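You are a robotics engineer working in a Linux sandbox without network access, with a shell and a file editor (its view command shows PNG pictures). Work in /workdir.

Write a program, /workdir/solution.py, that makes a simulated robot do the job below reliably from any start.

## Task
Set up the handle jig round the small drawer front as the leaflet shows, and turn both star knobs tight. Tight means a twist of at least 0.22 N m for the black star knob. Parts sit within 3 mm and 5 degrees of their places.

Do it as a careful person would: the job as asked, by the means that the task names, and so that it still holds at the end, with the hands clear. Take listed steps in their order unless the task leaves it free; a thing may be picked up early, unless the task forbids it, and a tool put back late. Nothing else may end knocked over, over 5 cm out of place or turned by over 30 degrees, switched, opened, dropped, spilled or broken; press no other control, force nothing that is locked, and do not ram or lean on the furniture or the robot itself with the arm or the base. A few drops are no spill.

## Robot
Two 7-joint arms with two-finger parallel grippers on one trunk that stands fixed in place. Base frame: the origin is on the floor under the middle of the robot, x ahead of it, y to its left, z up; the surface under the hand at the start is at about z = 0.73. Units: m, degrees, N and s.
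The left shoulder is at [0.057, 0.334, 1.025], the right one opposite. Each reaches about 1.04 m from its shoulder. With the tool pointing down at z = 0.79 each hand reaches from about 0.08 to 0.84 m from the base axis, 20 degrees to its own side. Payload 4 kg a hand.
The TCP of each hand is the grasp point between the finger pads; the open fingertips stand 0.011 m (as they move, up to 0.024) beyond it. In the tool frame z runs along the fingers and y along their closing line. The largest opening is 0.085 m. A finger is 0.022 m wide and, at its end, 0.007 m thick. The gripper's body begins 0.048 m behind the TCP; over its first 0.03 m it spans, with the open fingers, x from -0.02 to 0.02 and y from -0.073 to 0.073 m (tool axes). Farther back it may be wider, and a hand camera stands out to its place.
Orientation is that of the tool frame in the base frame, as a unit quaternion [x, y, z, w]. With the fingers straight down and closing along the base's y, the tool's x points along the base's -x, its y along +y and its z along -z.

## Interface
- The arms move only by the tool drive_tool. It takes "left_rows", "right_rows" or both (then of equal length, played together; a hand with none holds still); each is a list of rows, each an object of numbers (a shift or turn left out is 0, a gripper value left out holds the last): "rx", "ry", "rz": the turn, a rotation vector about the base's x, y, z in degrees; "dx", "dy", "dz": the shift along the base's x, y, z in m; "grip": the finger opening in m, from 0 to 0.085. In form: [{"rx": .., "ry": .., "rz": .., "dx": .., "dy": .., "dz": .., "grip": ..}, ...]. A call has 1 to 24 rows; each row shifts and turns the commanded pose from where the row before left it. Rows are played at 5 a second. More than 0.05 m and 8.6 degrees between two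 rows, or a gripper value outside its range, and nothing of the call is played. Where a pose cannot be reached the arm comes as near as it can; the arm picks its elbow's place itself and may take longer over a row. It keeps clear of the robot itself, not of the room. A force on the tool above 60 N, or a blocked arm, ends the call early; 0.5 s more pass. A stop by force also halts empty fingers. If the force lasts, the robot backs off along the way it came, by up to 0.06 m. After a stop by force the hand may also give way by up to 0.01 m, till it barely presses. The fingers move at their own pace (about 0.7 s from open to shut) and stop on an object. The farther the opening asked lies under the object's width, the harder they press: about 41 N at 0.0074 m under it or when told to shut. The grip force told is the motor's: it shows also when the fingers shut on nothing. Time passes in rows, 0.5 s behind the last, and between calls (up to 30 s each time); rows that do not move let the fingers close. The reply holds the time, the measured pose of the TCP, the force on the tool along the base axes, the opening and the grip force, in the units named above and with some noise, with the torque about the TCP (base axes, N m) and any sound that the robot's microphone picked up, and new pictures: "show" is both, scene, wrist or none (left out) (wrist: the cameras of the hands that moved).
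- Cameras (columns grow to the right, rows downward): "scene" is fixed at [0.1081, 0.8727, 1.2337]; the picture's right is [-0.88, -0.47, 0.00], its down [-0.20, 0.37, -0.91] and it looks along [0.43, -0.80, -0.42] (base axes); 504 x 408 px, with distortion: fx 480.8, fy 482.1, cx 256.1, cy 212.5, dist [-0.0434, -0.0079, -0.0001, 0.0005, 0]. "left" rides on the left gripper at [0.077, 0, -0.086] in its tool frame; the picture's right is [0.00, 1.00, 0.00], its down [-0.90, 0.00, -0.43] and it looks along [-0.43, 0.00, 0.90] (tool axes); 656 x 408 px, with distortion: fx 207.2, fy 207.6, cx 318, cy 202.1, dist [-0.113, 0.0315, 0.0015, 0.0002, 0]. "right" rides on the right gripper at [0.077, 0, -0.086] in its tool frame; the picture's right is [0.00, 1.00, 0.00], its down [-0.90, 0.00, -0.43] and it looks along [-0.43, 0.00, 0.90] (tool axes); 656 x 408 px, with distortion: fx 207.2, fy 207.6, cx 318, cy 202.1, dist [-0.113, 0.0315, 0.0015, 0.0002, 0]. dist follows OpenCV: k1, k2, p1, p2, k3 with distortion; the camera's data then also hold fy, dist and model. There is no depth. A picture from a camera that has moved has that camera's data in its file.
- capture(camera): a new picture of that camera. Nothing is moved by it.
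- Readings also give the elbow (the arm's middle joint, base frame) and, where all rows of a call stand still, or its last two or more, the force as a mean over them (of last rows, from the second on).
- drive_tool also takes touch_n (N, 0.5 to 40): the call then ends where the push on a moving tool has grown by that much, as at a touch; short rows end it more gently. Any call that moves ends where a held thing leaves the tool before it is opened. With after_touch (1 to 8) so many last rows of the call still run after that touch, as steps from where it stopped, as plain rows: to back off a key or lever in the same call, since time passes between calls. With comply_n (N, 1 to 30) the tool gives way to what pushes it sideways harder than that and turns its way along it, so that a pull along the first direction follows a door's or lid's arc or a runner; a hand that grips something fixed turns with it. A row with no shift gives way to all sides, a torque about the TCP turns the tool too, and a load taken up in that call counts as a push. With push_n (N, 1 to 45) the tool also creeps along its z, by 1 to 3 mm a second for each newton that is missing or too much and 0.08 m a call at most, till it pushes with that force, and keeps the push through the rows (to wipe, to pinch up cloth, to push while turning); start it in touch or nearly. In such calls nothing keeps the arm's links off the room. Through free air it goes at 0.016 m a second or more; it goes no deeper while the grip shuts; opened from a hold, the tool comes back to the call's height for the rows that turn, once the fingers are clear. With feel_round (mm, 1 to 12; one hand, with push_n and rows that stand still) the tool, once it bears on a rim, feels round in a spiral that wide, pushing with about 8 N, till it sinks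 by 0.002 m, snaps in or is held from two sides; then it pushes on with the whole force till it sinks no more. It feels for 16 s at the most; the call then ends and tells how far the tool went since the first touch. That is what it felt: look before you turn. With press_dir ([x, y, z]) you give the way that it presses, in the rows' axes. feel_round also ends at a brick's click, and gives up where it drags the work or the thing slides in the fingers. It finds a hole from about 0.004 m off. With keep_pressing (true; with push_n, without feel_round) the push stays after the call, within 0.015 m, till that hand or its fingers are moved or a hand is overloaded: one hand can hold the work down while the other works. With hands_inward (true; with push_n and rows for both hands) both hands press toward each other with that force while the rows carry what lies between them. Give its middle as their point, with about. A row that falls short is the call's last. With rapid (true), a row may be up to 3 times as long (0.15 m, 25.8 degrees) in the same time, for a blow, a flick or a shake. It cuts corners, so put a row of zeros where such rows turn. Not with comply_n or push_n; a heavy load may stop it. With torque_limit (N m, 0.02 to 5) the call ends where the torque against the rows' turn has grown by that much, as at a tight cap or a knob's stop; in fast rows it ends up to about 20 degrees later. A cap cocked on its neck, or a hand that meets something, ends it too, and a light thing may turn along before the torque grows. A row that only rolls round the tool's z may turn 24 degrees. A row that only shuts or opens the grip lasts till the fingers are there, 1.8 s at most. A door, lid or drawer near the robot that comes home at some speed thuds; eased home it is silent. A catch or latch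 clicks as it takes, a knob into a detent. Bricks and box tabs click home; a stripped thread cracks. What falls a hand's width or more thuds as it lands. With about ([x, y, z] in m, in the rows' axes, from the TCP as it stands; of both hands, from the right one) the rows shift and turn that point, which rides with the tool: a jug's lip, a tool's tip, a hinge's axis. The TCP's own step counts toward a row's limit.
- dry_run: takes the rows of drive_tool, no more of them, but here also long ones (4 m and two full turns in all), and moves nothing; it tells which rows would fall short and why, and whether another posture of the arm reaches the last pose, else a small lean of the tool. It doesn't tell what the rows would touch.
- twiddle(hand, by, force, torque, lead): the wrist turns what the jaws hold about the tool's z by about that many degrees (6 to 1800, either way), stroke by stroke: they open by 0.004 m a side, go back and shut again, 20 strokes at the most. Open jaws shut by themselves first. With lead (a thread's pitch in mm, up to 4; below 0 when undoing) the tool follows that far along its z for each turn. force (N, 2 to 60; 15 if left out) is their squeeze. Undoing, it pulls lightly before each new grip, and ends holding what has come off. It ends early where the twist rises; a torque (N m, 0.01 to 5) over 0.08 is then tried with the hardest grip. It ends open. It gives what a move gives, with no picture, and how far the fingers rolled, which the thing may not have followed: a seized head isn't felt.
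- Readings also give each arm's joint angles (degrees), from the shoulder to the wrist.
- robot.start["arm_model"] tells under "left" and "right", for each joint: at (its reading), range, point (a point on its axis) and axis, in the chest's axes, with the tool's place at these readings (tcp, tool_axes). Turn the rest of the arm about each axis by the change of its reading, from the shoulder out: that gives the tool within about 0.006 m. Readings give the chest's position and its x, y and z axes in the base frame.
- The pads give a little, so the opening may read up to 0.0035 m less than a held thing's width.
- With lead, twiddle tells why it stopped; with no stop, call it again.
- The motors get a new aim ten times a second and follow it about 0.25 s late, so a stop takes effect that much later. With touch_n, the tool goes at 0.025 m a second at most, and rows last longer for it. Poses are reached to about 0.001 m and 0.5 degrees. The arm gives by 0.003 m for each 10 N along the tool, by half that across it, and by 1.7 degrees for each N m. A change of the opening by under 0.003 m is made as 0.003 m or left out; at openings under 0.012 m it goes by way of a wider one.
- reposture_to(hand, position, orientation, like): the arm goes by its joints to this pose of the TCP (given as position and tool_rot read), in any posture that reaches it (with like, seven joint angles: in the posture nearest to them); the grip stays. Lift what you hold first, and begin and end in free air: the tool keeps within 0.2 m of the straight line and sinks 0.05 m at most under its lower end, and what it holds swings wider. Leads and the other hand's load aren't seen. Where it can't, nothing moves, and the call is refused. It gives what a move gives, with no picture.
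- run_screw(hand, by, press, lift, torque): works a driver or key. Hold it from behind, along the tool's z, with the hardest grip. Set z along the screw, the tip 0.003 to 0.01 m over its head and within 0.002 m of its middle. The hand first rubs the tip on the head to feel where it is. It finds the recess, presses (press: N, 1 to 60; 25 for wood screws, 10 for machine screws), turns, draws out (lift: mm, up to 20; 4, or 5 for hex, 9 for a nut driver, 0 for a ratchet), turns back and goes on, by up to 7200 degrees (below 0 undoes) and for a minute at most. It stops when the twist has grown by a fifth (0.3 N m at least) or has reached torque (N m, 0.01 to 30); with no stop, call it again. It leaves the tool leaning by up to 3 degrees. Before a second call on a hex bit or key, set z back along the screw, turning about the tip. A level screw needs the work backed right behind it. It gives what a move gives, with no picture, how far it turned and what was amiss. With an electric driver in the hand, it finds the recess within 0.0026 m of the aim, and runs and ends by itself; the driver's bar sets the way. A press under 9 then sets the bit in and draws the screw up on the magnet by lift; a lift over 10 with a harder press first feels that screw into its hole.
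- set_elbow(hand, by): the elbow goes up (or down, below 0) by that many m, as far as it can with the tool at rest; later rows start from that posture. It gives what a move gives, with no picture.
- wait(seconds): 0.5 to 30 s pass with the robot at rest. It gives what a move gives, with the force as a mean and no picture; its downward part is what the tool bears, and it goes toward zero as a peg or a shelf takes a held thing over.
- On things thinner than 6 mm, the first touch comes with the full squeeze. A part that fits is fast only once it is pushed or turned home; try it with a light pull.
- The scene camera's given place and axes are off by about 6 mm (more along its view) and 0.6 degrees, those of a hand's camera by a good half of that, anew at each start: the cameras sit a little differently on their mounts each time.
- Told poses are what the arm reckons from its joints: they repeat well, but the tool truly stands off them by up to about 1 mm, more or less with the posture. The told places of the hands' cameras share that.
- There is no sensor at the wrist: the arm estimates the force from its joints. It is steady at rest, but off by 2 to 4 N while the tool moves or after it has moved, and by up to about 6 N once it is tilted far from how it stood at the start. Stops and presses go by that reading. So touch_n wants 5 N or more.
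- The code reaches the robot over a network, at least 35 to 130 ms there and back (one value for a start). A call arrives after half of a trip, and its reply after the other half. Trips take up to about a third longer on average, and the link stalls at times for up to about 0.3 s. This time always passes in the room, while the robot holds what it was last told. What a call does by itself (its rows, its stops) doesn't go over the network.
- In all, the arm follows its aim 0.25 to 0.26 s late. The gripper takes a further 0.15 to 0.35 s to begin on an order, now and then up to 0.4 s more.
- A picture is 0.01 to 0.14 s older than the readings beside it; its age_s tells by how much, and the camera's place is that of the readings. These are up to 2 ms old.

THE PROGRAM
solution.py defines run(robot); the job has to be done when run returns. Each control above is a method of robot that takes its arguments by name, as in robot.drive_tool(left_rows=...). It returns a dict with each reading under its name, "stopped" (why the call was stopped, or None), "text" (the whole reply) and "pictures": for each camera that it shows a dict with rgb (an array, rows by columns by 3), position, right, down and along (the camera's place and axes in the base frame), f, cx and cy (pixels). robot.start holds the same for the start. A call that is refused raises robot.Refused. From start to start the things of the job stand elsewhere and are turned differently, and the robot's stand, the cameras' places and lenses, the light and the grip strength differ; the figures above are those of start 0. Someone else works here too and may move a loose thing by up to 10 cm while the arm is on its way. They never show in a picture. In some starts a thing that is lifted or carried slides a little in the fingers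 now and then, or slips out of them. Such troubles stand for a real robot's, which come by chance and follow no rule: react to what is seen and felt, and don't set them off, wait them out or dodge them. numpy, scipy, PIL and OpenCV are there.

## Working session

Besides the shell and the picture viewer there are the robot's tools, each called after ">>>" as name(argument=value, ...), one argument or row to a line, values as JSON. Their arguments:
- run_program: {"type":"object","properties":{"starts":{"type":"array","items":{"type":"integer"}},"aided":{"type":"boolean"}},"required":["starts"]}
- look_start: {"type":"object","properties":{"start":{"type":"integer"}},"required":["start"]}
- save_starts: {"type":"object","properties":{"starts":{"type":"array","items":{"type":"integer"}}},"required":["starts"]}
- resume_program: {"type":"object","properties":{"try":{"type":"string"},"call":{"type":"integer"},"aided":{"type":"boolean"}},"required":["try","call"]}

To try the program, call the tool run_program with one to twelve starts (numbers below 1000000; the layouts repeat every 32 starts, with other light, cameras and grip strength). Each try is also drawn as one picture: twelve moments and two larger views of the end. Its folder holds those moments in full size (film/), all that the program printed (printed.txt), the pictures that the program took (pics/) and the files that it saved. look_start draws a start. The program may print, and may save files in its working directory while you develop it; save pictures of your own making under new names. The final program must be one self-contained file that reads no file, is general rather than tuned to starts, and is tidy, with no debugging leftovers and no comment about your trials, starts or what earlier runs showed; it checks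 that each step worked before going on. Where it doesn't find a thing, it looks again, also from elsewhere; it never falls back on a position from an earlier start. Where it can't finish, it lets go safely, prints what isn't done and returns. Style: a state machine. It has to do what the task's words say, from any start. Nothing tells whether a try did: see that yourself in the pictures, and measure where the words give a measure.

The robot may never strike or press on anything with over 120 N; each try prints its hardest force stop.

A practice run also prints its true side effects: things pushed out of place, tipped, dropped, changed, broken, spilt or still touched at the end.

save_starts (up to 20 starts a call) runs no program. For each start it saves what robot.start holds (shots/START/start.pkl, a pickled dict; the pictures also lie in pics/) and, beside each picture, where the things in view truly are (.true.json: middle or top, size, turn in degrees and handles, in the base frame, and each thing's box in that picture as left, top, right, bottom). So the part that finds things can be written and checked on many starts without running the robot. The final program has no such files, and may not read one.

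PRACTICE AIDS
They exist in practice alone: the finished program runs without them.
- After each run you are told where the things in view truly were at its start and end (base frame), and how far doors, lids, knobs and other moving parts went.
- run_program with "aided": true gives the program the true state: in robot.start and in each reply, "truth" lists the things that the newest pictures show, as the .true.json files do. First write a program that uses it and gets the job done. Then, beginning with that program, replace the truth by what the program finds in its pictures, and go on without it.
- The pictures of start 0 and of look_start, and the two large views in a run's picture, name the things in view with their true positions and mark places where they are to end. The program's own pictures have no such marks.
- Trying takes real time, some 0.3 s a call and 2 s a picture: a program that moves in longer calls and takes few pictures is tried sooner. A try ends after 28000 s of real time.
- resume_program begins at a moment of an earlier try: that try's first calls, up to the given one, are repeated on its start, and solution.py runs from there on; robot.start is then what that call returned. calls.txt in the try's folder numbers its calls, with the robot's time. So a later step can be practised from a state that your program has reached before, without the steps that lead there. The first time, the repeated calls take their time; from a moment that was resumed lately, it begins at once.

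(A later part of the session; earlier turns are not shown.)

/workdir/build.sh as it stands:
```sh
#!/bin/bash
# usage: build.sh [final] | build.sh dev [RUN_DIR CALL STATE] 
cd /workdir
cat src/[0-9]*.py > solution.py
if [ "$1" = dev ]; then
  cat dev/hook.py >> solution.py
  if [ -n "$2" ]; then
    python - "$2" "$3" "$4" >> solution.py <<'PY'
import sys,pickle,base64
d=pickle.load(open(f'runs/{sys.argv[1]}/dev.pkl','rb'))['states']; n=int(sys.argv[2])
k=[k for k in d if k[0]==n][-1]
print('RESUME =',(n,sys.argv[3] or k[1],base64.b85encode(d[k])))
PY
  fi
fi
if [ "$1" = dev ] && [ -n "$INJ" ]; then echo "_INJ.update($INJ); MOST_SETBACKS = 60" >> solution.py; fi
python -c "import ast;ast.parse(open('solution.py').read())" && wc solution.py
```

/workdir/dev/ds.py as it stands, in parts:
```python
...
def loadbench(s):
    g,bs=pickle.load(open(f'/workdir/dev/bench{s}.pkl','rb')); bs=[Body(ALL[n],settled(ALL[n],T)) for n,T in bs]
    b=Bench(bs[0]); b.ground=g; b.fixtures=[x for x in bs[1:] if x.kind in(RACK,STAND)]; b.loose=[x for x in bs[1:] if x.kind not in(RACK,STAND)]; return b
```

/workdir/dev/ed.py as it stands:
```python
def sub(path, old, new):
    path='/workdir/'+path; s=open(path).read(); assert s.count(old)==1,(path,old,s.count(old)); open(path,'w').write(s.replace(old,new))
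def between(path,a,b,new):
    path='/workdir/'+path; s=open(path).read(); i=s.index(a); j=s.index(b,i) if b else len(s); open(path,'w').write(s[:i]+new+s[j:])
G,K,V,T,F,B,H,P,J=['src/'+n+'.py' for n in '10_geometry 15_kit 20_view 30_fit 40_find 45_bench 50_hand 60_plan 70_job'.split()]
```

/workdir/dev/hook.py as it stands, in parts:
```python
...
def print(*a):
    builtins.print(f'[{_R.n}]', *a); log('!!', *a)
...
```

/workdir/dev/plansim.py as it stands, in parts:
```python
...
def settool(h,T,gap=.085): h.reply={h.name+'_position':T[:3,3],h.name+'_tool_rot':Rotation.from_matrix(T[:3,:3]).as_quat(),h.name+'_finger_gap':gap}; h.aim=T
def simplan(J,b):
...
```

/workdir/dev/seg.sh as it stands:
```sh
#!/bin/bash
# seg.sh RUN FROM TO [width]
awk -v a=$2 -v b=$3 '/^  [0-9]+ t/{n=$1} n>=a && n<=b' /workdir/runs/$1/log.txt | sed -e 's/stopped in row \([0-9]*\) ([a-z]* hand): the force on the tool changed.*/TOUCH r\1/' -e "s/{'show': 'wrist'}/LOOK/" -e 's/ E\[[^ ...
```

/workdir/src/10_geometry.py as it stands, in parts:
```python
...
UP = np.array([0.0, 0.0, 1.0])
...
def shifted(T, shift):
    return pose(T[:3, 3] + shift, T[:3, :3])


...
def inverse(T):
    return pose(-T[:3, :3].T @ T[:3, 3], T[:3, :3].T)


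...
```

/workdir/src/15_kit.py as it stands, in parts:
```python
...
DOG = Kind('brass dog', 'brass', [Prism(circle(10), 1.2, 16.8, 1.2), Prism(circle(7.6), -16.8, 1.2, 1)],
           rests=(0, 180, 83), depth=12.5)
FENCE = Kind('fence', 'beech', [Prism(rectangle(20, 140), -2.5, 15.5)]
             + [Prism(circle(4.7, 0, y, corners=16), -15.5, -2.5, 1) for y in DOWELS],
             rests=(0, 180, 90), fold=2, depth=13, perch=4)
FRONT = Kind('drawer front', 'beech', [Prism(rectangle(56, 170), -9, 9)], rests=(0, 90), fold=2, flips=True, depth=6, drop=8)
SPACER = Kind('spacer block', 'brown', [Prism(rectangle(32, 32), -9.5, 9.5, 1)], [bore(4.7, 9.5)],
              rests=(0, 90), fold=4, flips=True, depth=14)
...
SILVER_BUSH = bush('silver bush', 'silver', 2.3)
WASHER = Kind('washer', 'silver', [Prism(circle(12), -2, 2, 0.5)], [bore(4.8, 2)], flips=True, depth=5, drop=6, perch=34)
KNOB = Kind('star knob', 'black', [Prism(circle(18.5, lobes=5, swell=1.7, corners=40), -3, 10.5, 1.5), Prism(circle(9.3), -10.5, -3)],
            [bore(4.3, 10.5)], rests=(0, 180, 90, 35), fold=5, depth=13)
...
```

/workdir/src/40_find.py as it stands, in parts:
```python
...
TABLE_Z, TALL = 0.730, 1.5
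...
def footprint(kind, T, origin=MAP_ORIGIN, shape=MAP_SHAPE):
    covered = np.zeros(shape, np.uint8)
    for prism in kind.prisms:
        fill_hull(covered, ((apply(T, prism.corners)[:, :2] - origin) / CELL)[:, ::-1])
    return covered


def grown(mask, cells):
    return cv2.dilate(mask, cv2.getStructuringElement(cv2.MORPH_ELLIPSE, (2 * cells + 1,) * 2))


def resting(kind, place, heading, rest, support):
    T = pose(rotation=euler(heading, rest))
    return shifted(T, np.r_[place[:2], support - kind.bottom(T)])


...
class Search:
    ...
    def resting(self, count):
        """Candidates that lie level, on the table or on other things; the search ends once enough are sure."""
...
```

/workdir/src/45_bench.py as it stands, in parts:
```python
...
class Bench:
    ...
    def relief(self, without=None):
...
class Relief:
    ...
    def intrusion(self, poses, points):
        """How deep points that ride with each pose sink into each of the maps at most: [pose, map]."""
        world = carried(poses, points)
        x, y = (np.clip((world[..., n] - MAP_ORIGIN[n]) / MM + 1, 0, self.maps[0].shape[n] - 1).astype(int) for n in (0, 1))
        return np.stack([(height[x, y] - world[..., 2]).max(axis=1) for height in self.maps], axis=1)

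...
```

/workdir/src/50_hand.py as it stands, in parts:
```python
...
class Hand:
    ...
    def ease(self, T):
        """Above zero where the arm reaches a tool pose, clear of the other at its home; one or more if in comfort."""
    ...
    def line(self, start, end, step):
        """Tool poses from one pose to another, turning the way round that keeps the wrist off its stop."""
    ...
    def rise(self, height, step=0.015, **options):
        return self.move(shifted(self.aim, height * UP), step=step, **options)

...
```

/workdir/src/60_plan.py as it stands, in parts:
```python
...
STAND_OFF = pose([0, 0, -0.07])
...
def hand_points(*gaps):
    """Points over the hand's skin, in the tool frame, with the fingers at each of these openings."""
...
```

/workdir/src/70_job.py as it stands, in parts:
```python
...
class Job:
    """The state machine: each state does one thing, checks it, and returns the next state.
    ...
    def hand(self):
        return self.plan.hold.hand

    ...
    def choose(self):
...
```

>>> resume_program(
  try="018_start19",
  call=790,
  aided=true,
)

```text
start 19: the program ran to its end; ended at 2239 s after 283 calls; force stops 0; side effects: none; picture: runs/020_start19/film.png
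truly, at the start (base frame, m): brass dog middle [0.408, 0.201, 0.747], turned -97.0 degrees; brass dog middle [0.465, 0.029, 0.747], turned 169.0 degrees; brass dog middle [0.808, 0.293, 0.747], turned -42.0 degrees; brass dog middle [0.445, -0.045, 0.747], turned 169.0 degrees; silver drill bush middle [0.504, 0.22, 0.741], turned 1.0 degrees; silver drill bush middle [0.501, 0.186, 0.741], turned 162.0 degrees; black drill bush middle [0.817, 0.35, 0.741], turned 151.0 degrees; small drawer front middle [0.462, -0.223, 0.739], turned 48.0 degrees; dowelled fence middle [0.603, -0.21, 0.749], turned -90.0 degrees; red guide bar middle [0.731, 0.093, 0.746], turned -89.0 degrees; spacer block middle [0.869, -0.281, 0.739], turned -106.0 degrees; thick washer middle [0.735, 0.355, 0.766], turned -90.0 degrees; spacer block middle [0.651, -0.147, 0.739], turned 90.0 degrees; thick washer middle [0.735, 0.295, 0.766], turned -90.0 degrees; black star knob middle [0.75, -0.172, 0.74], turned -38.0 degrees; black star knob middle [0.759, -0.288, 0.74], turned 114.0 degrees
truly, at the end (base frame, m): brass dog middle [0.629, 0.115, 0.753], turned 168.0 degrees; brass dog middle [0.628, 0.005, 0.753], turned -178.0 degrees; silver drill bush middle [0.591, -0.004, 0.785], turned -110.0 degrees; silver drill bush middle [0.591, 0.124, 0.785], turned 170.0 degrees; black drill bush middle [0.591, 0.06, 0.785], turned 147.0 degrees; small drawer front middle [0.59, 0.06, 0.763], turned 90.0 degrees; dowelled fence middle [0.551, 0.06, 0.756], turned -90.0 degrees; red guide bar middle [0.591, 0.06, 0.779], turned -90.0 degrees; thick washer middle [0.59, -0.065, 0.786], turned -137.0 degrees; spacer block middle [0.59, -0.064, 0.763], turned 180.0 degrees; black star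 knob middle [0.59, 0.185, 0.799], turned 76.0 degrees; black star knob middle [0.59, -0.065, 0.799], turned 82.0 degrees; brass knob middle [0.51, 0.485, 0.753], turned 90.0 degrees; dark drawer middle [0.53, 0.553, 0.774], turned -90.0 degrees; brass knob middle [0.56, 0.485, 0.753], turned 90.0 degrees; brass knob middle [0.61, 0.485, 0.753], turned 90.0 degrees
[824] The silver bush was not held as it should be.
[1073] The jig is set up and both knobs are tight.
1073 calls, 79 pics, 390s
```

```bash
cd /workdir && dev/seg.sh 020_start19 807 826 190; echo ...; awk '/== choose/{c++} c>=3' runs/020_start19/log.txt | sed -n '1,75p' | sed -e 's/  */ /g' | cut -c1-170; cat /tmp/resurvey.txt | tail -3 | cut -c1-100
```

```text
 807 t1408 l 1 LOOK [590.3 74.7 879.8] [ 0.1 -0. 180. ] F[-1.5 -1. 1.8] g27.8 
 > measure silver bush 0.80 off [2.1 0.1 0.5] [-0. 0.8 0. ]
== choose @807 16s
 plan left silver bush cost 3.30 pick [505.9 220.6 770.2] [ 2. 14.9 172.5] open 13/29 goal [487.7 44.2 856.5] [-26. -61. 94.] slot False drop 0.0
 plan right silver bush cost 3.30 pick [477.7 20.1 855.6] [ 84.9 -35.3 38.5] open 20/34 goal [589. -3.5 785.8] [-166.6 0. -0. ] slot True drop 0.0
== approach @807 19s
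 > plan_route 3 z815
 808 t1413 l 5 [505.8 220.3 814.6] [ 1.5 14.4 172.6] F[-1.1 0.3 4.1] g27.8 
 809 t1413 l 1 LOOK [505.8 220.4 814.7] [ 1.6 14.4 172.6] F[-1. 0.6 2.6] g27.8 
 > refresh True 0.68 [503. 220.7 741.6] [ 179.9 0. -180. ]
 plan left silver bush cost 3.26 pick [505.9 220.2 770.2] [ 2.2 14.8 171.5] open 13/29 goal [487.7 44.2 856.5] [154. 61. -94.] slot False drop 0.0
 plan right silver bush cost 3.26 pick [477.7 20.1 855.6] [ 84.9 -35.3 38.5] open 20/34 goal [589. -3.7 785.8] [-165.6 0. -0. ] slot True drop 0.0
== grasp @809 23s
 > plan_route 3 z815
 810 t1416 l 1 [506.1 220.3 814.9] [ 2.4 14.9 171.7] F[-1.5 1.2 1.5] g27.8 
 811 t1419 l 12 {'touch_n': 7.0} [505.5 220.6 770.8] [ 2.4 15. 171.7] F[-1.8 -0.4 2.6] g27.8 
 812 t1421 l 2 [505.5 220.6 770.9] [ 2.2 14.9 171.7] F[-1.8 -0.3 2.8] g13.7 
 813 t1423 l 7 {'touch_n': 20} [505.5 220.3 801.4] [ 2.4 14.9 171.7] F[-2.8 1.4 1.8] g13.7 
 814 t1424 l 1 LOOK [505.5 220.3 801. ] [ 2.4 15. 171.7] F[-2.9 1.4 1.9] g13.7 
 > fit_held silver bush 0.65 moved [0.1 0.2 0.4] [-0. -0. -0.] at [503.1 221. 772.2] [171.6 -0.2 179.9]
== carry @814 27s
 > plan_route 3 z860
 815 t1427 l 13 [502.3 131.5 836.2] [-37.6 27.9 123.5] F[-3.6 4. 1.7] g13.7 
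 816 t1429 l 9 [499.9 70.8 860. ] [-65. 37.5 90.4] F[-2. 3.8 0.5] g13.7 
 817 t1430 l set_elbow {'by': 0.2} [499.1 70.7 859.9] [-65. 37.6 90.2] F[-2.2 3.9 2.2] g13.7 left hand out of reach, approached as far as the arm can: row 1
== hand_over @817 30s
 818 t1432 r 2 [ 378.7 -359.5 1019.3] [ 0. -0. -89.8] F[ 0.7 -1.8 0.7] g34.8 
 > plan_route NONE
== recover @818 31s
 819 t1434 l wait {'seconds': 1.5} [499.1 70.8 859.8] [-65. 37.6 90.2] F[-2.2 3.9 2.2] g13.7 
 > plan_route 3 z800
 820 t1438 l 15 [446.7 23.1 820.1] [-19. 22.2 145.4] F[-1.4 2.2 2.2] g13.7 
 821 t1440 l 7 [423.1 0.2 800.6] [ 2.4 14.7 171.3] F[-2.2 1.8 2.3] g13.7 
 822 t1442 l 18 {'touch_n': 7.0} [422.4 0.4 770.9] [ 2.3 14.7 171.2] F[-1.7 1. 3.4] g13.7 TOUCH r10
 823 t1444 l 2 [422.4 0.4 770.9] [ 2.3 14.7 171.2] F[-1.6 0.8 2.9] g25.5 
 824 t1445 l 4 [421.9 0. 815.5] [ 2.3 14.7 171.2] F[-4.1 1.3 2. ] g25.5 
!! The silver bush was not held as it should be.
== survey @824 37s
 > plan_route 3 z1020
 825 t1449 l 14 [ 379.6 360.3 1020.2] [ 0.2 -0.1 90.2] F[-1.3 -1.2 1.9] g25.5 
 826 t1450 l 2 [ 379.7 360.1 1020. ] [ 0.2 -0.1 90.2] F[-1.4 -1.1 2.2] g85.1 
...
== choose @921 106s
 plan left silver bush cost 2.76 pick [420.3 3.8 770.1] [-14.7 2.7 79.5] open 13/29 goal [514.2 45.4 864.6] [120. -75. -0.] slot False drop 0.0
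 plan right silver bush cost 2.76 pick [526.8 23.6 871.3] [ 65. 37.5 -60. ] open 20/34 goal [589.3 -3.7 785.8] [-7.7 0. 0.1] slot True drop 0.0
== approach @921 110s
 922 t1610 l 2 [ 379.6 360.2 1019.9] [-0. 0.2 90.2] F[-1.8 -0.6 1.4] g29.6 E[ 90 331 1445] 
 > plan_route 3 z815
 923 t1612 l 11 [420.4 3.6 814.8] [-14.3 2.9 79.6] F[-0.2 0. 3. ] g29.6 E[ 278 197 1360] 
 924 t1613 l 1 {'show': 'wrist'} [420.7 4.2 815.5] [-14.5 2.7 79.6] F[-1.2 0.5 3.4] g29.6 E[ 277 200 1359] 
 > refresh True 0.69 [419.9 1. 741.6] [-179.9 -0. 180. ]
 plan left silver bush cost 2.75 pick [420.3 3.9 770.2] [-14.9 2.1 82.1] open 13/29 goal [514.2 45.4 864.6] [-60. 75. 0.] slot False drop 0.0
 plan right silver bush cost 2.75 pick [526.8 23.6 871.3] [ 65. 37.5 -60. ] open 20/34 goal [589.8 -3.6 785.6] [-10.2 0. 0.1] slot True drop 0.0
== grasp @924 116s
 > plan_route 3 z815
 925 t1616 l 1 [420.7 4. 815.4] [-14.7 2.2 82. ] F[-1.7 0.6 2.7] g29.6 E[ 275 198 1361] 
 926 t1620 l 12 {'touch_n': 7.0} [420.2 3.8 770.1] [-14.7 2.2 81.9] F[-0.9 -0.3 1.6] g29.6 E[ 305 189 1337] 
 927 t1621 l 2 [420.1 3.8 770.3] [-14.7 2.2 81.9] F[-0.8 -0.1 2.2] g13.7 E[ 305 189 1337] 
 928 t1623 l 7 {'touch_n': 20} [420.4 3.2 800.2] [-14.7 2.2 81.9] F[-2.5 1.1 1.2] g13.7 E[ 286 195 1353] 
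 929 t1624 l 1 {'show': 'wrist'} [420.2 3.2 799.9] [-14.7 2.2 81.9] F[-2.5 1. 1.1] g13.7 E[ 287 195 1353] 
 > fit_held silver bush 0.39 moved [-0.3 0.2 0.2] [-0. -0. -0.] at [419.5 0.6 771.3] [-98.1 0.2 179.9]
== carry @929 120s
 > plan_route 3 z860
 930 t1629 l 22 [460.1 36.7 831.4] [ -47. -21.9 -166.5] F[ 0.9 -2.5 0.9] g13.7 E[ 406 558 1095] 
 931 t1633 l set_elbow {'by': 0.2} [459.8 36.8 831. ] [ -46.9 -21.9 -166.6] F[-0.5 -1.1 -0.1] g13.7 E[ 375 426 1287] 
 932 t1635 l 9 [477.7 51.4 843. ] [ -60.2 -32.1 -120.6] F[ 0.7 -1.6 1.8] g13.7 E[ 396 556 1140] 
 933 t1638 l set_elbow {'by': 0.2} [477.1 50.5 843.7] [ -60.2 -32.1 -120.6] F[ 0.5 -2.6 0.5] g13.7 E[ 405 323 1266] left hand out of reach, approached as far as the arm c
 934 t1641 l 12 [499.5 70.2 859.8] [-78. -44.9 -60.1] F[ 0.4 -1.5 0.7] g13.7 E[ 449 447 1135] 
 935 t1642 l set_elbow {'by': 0.2} [498.8 70.2 859.5] [-77.8 -45.2 -59.9] F[-1.4 -2.8 1. ] g13.7 E[ 461 358 1149] left hand out of reach, approached as far as the arm can
== hand_over @935 127s
 > plan_route 3 z889
 936 t1643 r 3 [ 413.3 -298.6 995.8] [ 11.8 7.1 -84.3] F[ 0.3 -2.7 1.3] g34.8 E[ 168 -351 1431] 
 937 t1644 r 3 [ 447.6 -237.6 970.5] [ 24.2 14. -78.6] F[ 1. -2.6 1.5] g34.8 E[ 247 -363 1400] 
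 938 t1645 r 3 [ 480.3 -176.7 946. ] [ 36.5 21.2 -73. ] F[ 1. -2.9 1.4] g34.8 E[ 324 -379 1348] 
 939 t1647 r 3 [ 513.9 -115.8 921. ] [ 48.5 28.3 -67.5] F[ 1.1 -2.7 0.6] g34.8 E[ 393 -391 1275] 
 940 t1648 r set_elbow {'by': 0.2} [ 513.9 -115.9 921.5] [ 48.6 28.2 -67.5] F[ 2. -3.6 1.1] g34.8 E[ 391 -355 1281] right hand out of reach, approached as far as the arm 
 941 t1649 r 4 [558.9 -33.6 888.7] [ 65. 37.7 -59.6] F[ 0.4 -3.9 0.6] g34.8 E[ 461 -351 1151] 
 942 t1653 r 18 {'touch_n': 7.0} [525. 23.4 870.9] [ 65.2 37.5 -59.8] F[ 2.3 -3.6 0.7] g34.8 E[ 458 -321 1161] 
 943 t1655 r 2 [526.1 23.4 870.4] [ 65.2 37.4 -59.8] F[ 4.7 -3.1 0.9] g20.7 E[ 458 -321 1161] 
 944 t1656 l 2 [499.9 70.1 859.1] [-77.8 -45.2 -59.9] F[ 0.6 -2.1 0. ] g25.5 E[ 460 360 1151] 
 945 t1658 l 5 [464.4 130.4 859.5] [-77.7 -45.4 -59.7] F[ 2. -2.9 1.1] g25.5 E[ 445 454 1137] 
 > plan_route NONE
 946 t1659 l 5 [463.8 130.3 929.9] [-77.8 -45.2 -59.9] F[ 0.1 -2.2 -0.2] g25.5 E[ 413 443 1224] 
 947 t1662 l 10 [444.2 183.8 950.4] [ -59.6 -34.9 -108.4] F[ 2.2 -3.1 0.6] g85.1 E[ 287 396 1373] 
 948 t1666 l 16 [412.2 268.9 984.6] [-30.5 -17.8 172.9] F[ 1.2 -3. 0.9] g85.1 E[ 99 339 1444] 
 949 t1670 l 16 [ 381.1 353.1 1018.4] [-1.8 -1.1 95. ] F[-1.2 -1.1 0.8] g85.1 E[ 87 316 1445] 
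 950 t1671 l 1 [ 379.4 358.6 1020.8] [-0.2 -0.1 90.3] F[-1.5 -1.6 1.9] g85.1 E[ 90 301 1444] 
 951 t1683 l reposture_to [ 380.4 359.9 1019.6] [ 0.3 -0.2 89.9] F[-2.4 0.2 0.9] g85.1 E[ 88 337 1445] 
== carry @951 142s
 > plan_route 3 z833
 952 t1685 r 6 [546.3 14.5 857.9] [ 43.2 25.2 -43. ] F[ 1.5 -1.6 1. ] g20.7 E[ 422 -280 1234] 
 953 t1688 r 9 [577.8 0.8 838.6] [ 11. 6.2 -18.2] F[ 0.5 -2.1 1.2] g20.7 E[ 357 -179 1281] 
 954 t1689 r 3 [589.3 -3.6 832.8] [ 0.2 -0. -10.2] F[ 0.5 -1.2 1.2] g20.7 E[ 338 -140 1276] 
== align @954 144s
 955 t1689 r 1 {'show': 'wrist'} [588.8 -3.5 832.4] [ 0.1 0.1 -10.1] F[ 0.2 -1.3 1.1] g20.7 E[ 338 -140 1276] 
 > fit_held silver bush 0.64 moved [-0.2 0.9 1.1] [-0.1 -0. 0. ] at [589. -2.7 808. ] [-10.1 0.1 0. ]
 > locate [590.1 -3.4 785.9] [0. 0. 0.1]
== insert @955 145s
 956 t1690 r 2 [589.2 -4.5 827.1] [ 0.1 0.1 -10.1] F[ 0.5 -0.8 1.5] g20.7 E[ 340 -140 1273] 
 957 t1693 r 11 {'touch_n': 7.0} [589.7 -4.1 810.6] [ 0.3 -0.1 -10.1] F[ 0.5 -2.3 6.5] g20.7 E[ 342 -134 1266] 
== release @957 146s
 958 t1695 r 2 [589.5 -4.3 810.6] [ 0.3 -0.1 -10.2] F[ 0.7 -1.5 1.1] g27.8 E[ 343 -135 1268] 
 959 t1696 r 4 [589.1 -4.7 851.4] [ 0.4 -0.2 -10.1] F[-0.1 -2.1 -0.3] g27.8 E[ 332 -143 1285] 
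 960 t1697 r 1 {'show': 'wrist'} [589.1 -4.6 851.5] [ 0.2 -0.1 -10.1] F[-0.2 -2.1 -0.4] g27.8 E[ 332 -142 1283] 
 > plan_route 3 z877
 961 t1698 r 2 [597.2 45.1 876.6] [ 0.2 -0. -10.1] F[ 0.9 -1.2 0.5] g27.8 E[ 338 -120 1260] 
 962 t1699 r 1 {'show': 'wrist'} [597.6 44.7 875.8] [ 0.1 -0. -10.1] F[ 0.3 -0.7 -0.3] g27.8 E[ 340 -119 1258] 
 > measure silver bush 0.79 off [0.2 0.6 1.2] [-0.5 -0.9 -0. ]
== choose @962 149s
 plan left washer cost 0.49 pick [734.4 295.5 786.9] [ 0. -0. 80.4] open 24/40 goal [589.4 185.3 787.8] [-109.5 0.1 -0.1] slot True drop 2.1
== approach @962 150s
 > plan_route 3 z1020
 963 t1703 r 13 [ 380. -358.9 1018. ] [ 0.2 -0. -90.1] F[ 0.1 -1.9 0.3] g27.8 E[ 89 -321 1444] 
 964 t1706 r 2 [ 378.9 -360.1 1018.5] [ 0.2 -0. -90.1] F[ 0.9 -1.1 0.4] g85.1 E[ 89 -322 1445] 
 965 t1708 r reposture_to [ 379.7 -359.7 1020.3] [ 0.2 -0. -90.1] F[ 1.1 -2.3 -0.2] g85.1 E[ 88 -335 1445] 
 966 t1710 l 2 [ 380.4 360. 1019.6] [ 0.3 -0.2 89.9] F[-2.9 -0.5 1.5] g40.0 E[ 88 337 1445] 
 > plan_route 3 z832
018_start19 282 33s missing [] ['rack'] []
018_start19 580 24s ok ['black bush 0.53 err [-0.1  0.2 -0.2] tilt 0/0']
018_start19 1065 5s ok ['star knob 0.83 err [ 758.7 -287.2  740.5] tilt 0/0', 'star knob 0.83 err [ 
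```

```bash
cd /workdir && cat > /tmp/e.py <<'E'
exec(open('/workdir/dev/ed.py').read())
between(P,"    costs = np.where(rise < 0.1, costs + 10 * rise, np.inf)","def plan_handover",'''    costs = np.where(rise < 0.1, costs + 10 * rise, np.inf)
    for n in np.argsort(costs)[:np.isfinite(costs).sum()]:
        meeting = shifted(giving[n], rise[n] * UP)
        if all(hand.ease(np.array(hand.line(hand.home, meeting @ tool @ STAND_OFF, 0.04))).min() > 0.15 for hand, tool, _ in sides):
            return meeting @ inverse(hold.grasp), costs[n]
    return np.eye(4), np.inf


''')
E
python /tmp/e.py; cat dev/plansim.py | head -60
```

```text
exec(open('/workdir/dev/ds.py').read())
def settool(h,T,gap=.085): h.reply={h.name+'_position':T[:3,3],h.name+'_tool_rot':Rotation.from_matrix(T[:3,:3]).as_quat(),h.name+'_finger_gap':gap}; h.aim=T
def simplan(J,b):
    p=J.plan; h=J.hand; k=J.kind; f=lambda r:'NONE' if r is None else ('h' if len(r)>3 else '')
    settool(J.other(h),J.other(h).home)
    r=plan_route(h,shifted(p.hold.pick,LOOK_HEIGHT*UP),b.relief(),hand_points(p.hold.opening))
    b.take(p.hold.body); settool(h,shifted(p.hold.pick,.03*UP)); txt=f"{k.name.split()[-1][:4]}:{h.name[0]}{lean_of(p.hold.pick):.0f}{f(r)}"
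    if p.then:
        seat=p.goal@p.hold.grasp; r=plan_route(h,seat,b.relief(),np.vstack([hand_points(p.hold.width),apply(inverse(p.hold.grasp),part_points(k))])); settool(h,seat@STAND_OFF)
        r3=plan_route(h,h.home,b.relief(),hand_points(.085)); settool(h,h.home)
        txt+=f" w{p.hold.width*1e3:.0f} meet{(p.goal[:3,3]*1e3).astype(int)} {lean_of(seat):.0f}{f(r)}{f(r3)}"; p=p.then; h=p.hold.hand
        r=plan_route(h,p.hold.pick@STAND_OFF,b.relief(),hand_points(p.hold.opening)); settool(h,p.hold.pick); txt+=f"/{lean_of(p.hold.pick):.0f}{f(r)}"
    held=inverse(p.hold.grasp); seat=p.goal@p.hold.grasp
    r2=plan_route(h,shifted(seat,((p.slot.travel if p.slot else 0)+.01)*UP),b.relief(),np.vstack([hand_points(k.width),apply(held,part_points(k))]))
    settool(h,shifted(seat,.07*UP))
    if p.slot: p.slot.seen=p.slot.local
    else: b.loose.append(Body(k,p.goal))
    return txt+f"{'' if p.slot else '~'} {p.cost:.1f}{' d%.0f'%(p.drop*1e3) if p.drop>0 else ''}{f(r2).upper()}"
if __name__=='__main__':
  for s in eval(sys.argv[1]):
    J=Job(Stub); J.bench=b=loadbench(s); out=[]; t0=time.time()
    for h in J.hands: settool(h,h.home)
    while b.open_slots() and len(out)<22:
        st=J.choose()
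        if st!=J.approach: out.append('FAIL'); break
        out.append(simplan(J,b))
    print(s,round(time.time()-t0),' | '.join(out),flush=True)
```

```bash
cd /workdir && sed -i 's/part_points(k)/k.points/g' dev/plansim.py && cat > dev/restsim.py <<'E'
exec(open('/workdir/dev/plansim.py').read().split("if __name__")[0])
rng=np.random.default_rng(int(sys.argv[1]))
cases=[(DOG,180),(DOG,83),(FENCE,180),(FENCE,90),(FRONT,90),(SPACER,90),(SILVER_BUSH,180),(SILVER_BUSH,90),(KNOB,180),(KNOB,90),(KNOB,35),(WASHER,0)]
for kind,rest in cases[int(sys.argv[1])%2::2]:
  for trial in range(int(sys.argv[2])):
    s=int(rng.choice([0,11,12,14,18])); J=Job(Stub); J.bench=b=loadbench(s); t0=time.time()
    for h in J.hands: settool(h,h.home)
    last=[x for x in b.slots if x.kind is kind][-1]
    for x in b.slots:
        if x.step<=last.step and x is not last:
            x.seen=x.local; b.loose.remove(next(y for y in b.loose if y.kind is x.kind))
    body=next(y for y in b.loose if y.kind is kind); b.loose.remove(body); R=b.relief().maps[0]
    while True:
        body.T=resting(kind,np.array([rng.uniform(.4,.8),rng.uniform(-.33,.36)]),rng.uniform(0,360),rest,TABLE_Z)
        if R[::2,::2][grown(footprint(kind,body.T),2)>0].max()<TABLE_Z+.001: break
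    b.loose.append(body); out=[]; where=(body.position*1e3).astype(int)[:2]
    while last.seen is None and len(out)<4:
        if J.choose()!=J.approach: out.append('FAIL'); break
        out.append(simplan(J,b))
    print(kind.name,rest,s,where,f'{time.time()-t0:.0f}s',' | '.join(out),flush=True)
E
(OMP_NUM_THREADS=1 python dev/restsim.py 0 6 > /tmp/r0.txt 2>&1 &); OMP_NUM_THREADS=1 python dev/restsim.py 1 6 > /tmp/r1.txt 2>&1; sleep 15; cat /tmp/r0.txt /tmp/r1.txt | grep -v "^No hand"
```

```text
brass dog 180 18 [ 726 -328] 3s dog:r15 w15 meet[488  24 856] 75/92 2.9
brass dog 180 14 [413 173] 7s dog:l0~ 0.8 | dog:r15 w15 meet[500  96 864] 90/75 2.8
brass dog 180 0 [ 411 -244] 2s dog:r15 w15 meet[420  96 864] 90/75 2.9
brass dog 180 18 [798 346] 8s dog:l15~ 3.3 | dog:r15 w15 meet[420  96 864] 90/75 2.9
brass dog 180 18 [543  64] 4s dog:r15 w15 meet[420  96 864] 90/75 3.8
brass dog 180 14 [ 756 -173] 3s dog:r15 w15 meet[500  96 864] 90/75 2.9
fence 180 0 [ 492 -294] 1s fenc:r8 w20 meet[514  78 884] 90/84NONE 3.1
fence 180 0 [ 479 -267] 1s fenc:r0 w20 meet[500  80 860] 90/90h 3.4
fence 180 18 [405 265] 1s fenc:l15 w20 meet[506  61 870] 90/77 3.5
fence 180 11 [ 782 -227] 1s fenc:r23 w20 meet[500  81 868] 75/83h 3.5
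fence 180 11 [416 175] 1s fenc:l8 w20 meet[524  61 876] 90/86 3.6
fence 180 18 [411 166] 2s fenc:l8 w20 meet[514  61 884] 90/84 3.3
drawer front 90 0 [ 490 -244] 1s fron:r0 w18 meet[525  98 831] 45/45 2.2 d7
drawer front 90 14 [ 763 -300] 1s fron:r0 w18 meet[525  98 831] 45/45 2.2 d7
drawer front 90 14 [ 731 -323] 1s fron:r0 w18 meet[525  98 831] 45/45 2.2 d7
drawer front 90 12 [431 120] 2s fron:l0 w18 meet[525 -28 831] 45/45 2.1 d7
drawer front 90 18 [423 -67] 2s fron:l0 w18 meet[525 -28 831] 45/45 2.1 d7
drawer front 90 14 [ 609 -268] 1s fron:r0 w18 meet[525  98 831] 45/45 2.1 d7
silver bush 180 0 [402 203] 2s bush:l15 w13 meet[420 111 857] 75/90 3.4
silver bush 180 12 [640 334] 4s bush:l15 w13 meet[423 111 859] 75h/97 3.3
silver bush 180 12 [ 697 -207] 3s bush:l30 w13 meet[420  41 869] 90/60 2.6
silver bush 180 12 [425 170] 2s bush:l15 w13 meet[420 111 857] 75/90 3.1
silver bush 180 11 [749  -4] 3s bush:r30 w13 meet[489  27 860] 75/79 2.5
brass dog 83 12 [594 346] 1s FAIL
brass dog 83 12 [689  43] 1s FAIL
brass dog 83 14 [ 766 -302] 2s fenc:r7~ 0.9 | dog:r1~ 0.5 | dog:r7 w15 meet[500  92 854] 45/45 1.2
brass dog 83 0 [ 701 -227] 1s dog:r7 w15 meet[500  92 854] 45/45 1.1
brass dog 83 0 [ 714 -197] 1s dog:r7 w15 meet[500  92 854] 45/45 1.1
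brass dog 83 14 [ 476 -273] 1s dog:r7 w15 meet[500  92 854] 45/45 1.5
fence 90 14 [402 115] 2s fenc:r0 w18 meet[445  11 839] 45/45 1.4
fence 90 18 [460   2] 2s fenc:l0 w18 meet[445 -11 839] 45/45 1.4
fence 90 14 [484 243] 1s fenc:l0 w18 meet[475  58 839] 45/45 1.5
fence 90 12 [ 502 -279] 1s fenc:r0 w18 meet[475  81 839] 45/45 1.6
fence 90 18 [ 525 -113] 1s fenc:r0 w18 meet[475  81 839] 45/45 1.4
fence 90 14 [475 -59] 2s fenc:r0 w18 meet[445  11 839] 45/45 1.5
spacer block 90 0 [ 601 -318] 1s bloc:r0 w32 meet[500  83 850] 45/45 2.8
spacer block 90 18 [ 577 -185] 2s bloc:r8 w32 meet[500  79 846] 45/38 1.7
spacer block 90 11 [410 -21] 2s bloc:r0 w32 meet[500  83 850] 45/45 1.4
spacer block 90 0 [ 500 -278] 1s bloc:r0 w32 meet[500  83 850] 45/45 1.6
spacer block 90 11 [ 413 -201] 1s bloc:r8 w32 meet[500  79 846] 45/38 1.5
spacer block 90 12 [461  22] 2s bloc:l0 w32 meet[500  60 846] 45/45 1.3
silver bush 90 14 [ 510 -237] 1s bush:r0 w13 meet[500  93 855] 45/45 1.6
silver bush 90 14 [ 469 -197] 1s bush:r15 w13 meet[500  95 854] 45/60 1.2
silver bush 90 11 [668 253] 0s FAIL
silver bush 90 12 [ 409 -248] 1s bush:r15 w13 meet[486  92 861] 60/45 1.1
silver bush 90 0 [ 639 -150] 1s bush:r15 w13 meet[500  95 854] 45/60 4.3
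silver bush 90 0 [ 515 -262] 1s bush:r15 w13 meet[500  95 854] 45/60 1.1
star knob 90 12 [ 642 -306] 1s knob:r15 w19 meet[500  28 862] 60/45 1.3
star knob 90 14 [ 407 -273] 1s knob:r15 w19 meet[500  97 855] 45/60 1.7
star knob 90 11 [408 240] 3s knob:l8~ 0.5 | knob:r15 w19 meet[500  97 855] 45/60 1.1
star knob 90 12 [437 334] 1s knob:l15 w19 meet[500  42 855] 45/60 1.1
star knob 90 14 [452 -63] 2s knob:r15 w19 meet[500  97 855] 45/60 1.1
star knob 90 11 [749 -41] 2s knob:r30 w38 meet[490  85 858] 75/45 10.0
washer 0 18 [ 586 -266] 1s wash:r8 4.8 d0
washer 0 18 [426 335] 1s wash:l0 3.4
washer 0 18 [539 191] 1s wash:l0 2.7
washer 0 18 [ 466 -138] 1s wash:l0 3.3
washer 0 12 [422 -63] 1s wash:l0 2.8
washer 0 12 [ 426 -293] 1s wash:r0 3.4
```

```bash
cd /workdir && cat > /tmp/e.py <<'E'
exec(open('/workdir/dev/ed.py').read())
sub(P,"""        if all(hand.ease(np.array(hand.line(hand.home, meeting @ tool @ STAND_OFF, 0.04))).min() > 0.15 for hand, tool, _ in sides):
""","""        ways = [(hand, np.array(hand.line(hand.home, meeting @ tool @ STAND_OFF, 0.03))) for hand, tool, _ in sides]
        if all(hand.ease(way).min() > 0.15 and relief.intrusion(way, hand_points(gap)).max() < -0.008 for hand, way in ways):
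""")
E
python /tmp/e.py; ./build.sh dev
```

```text
 1889 12045 98032 solution.py
```

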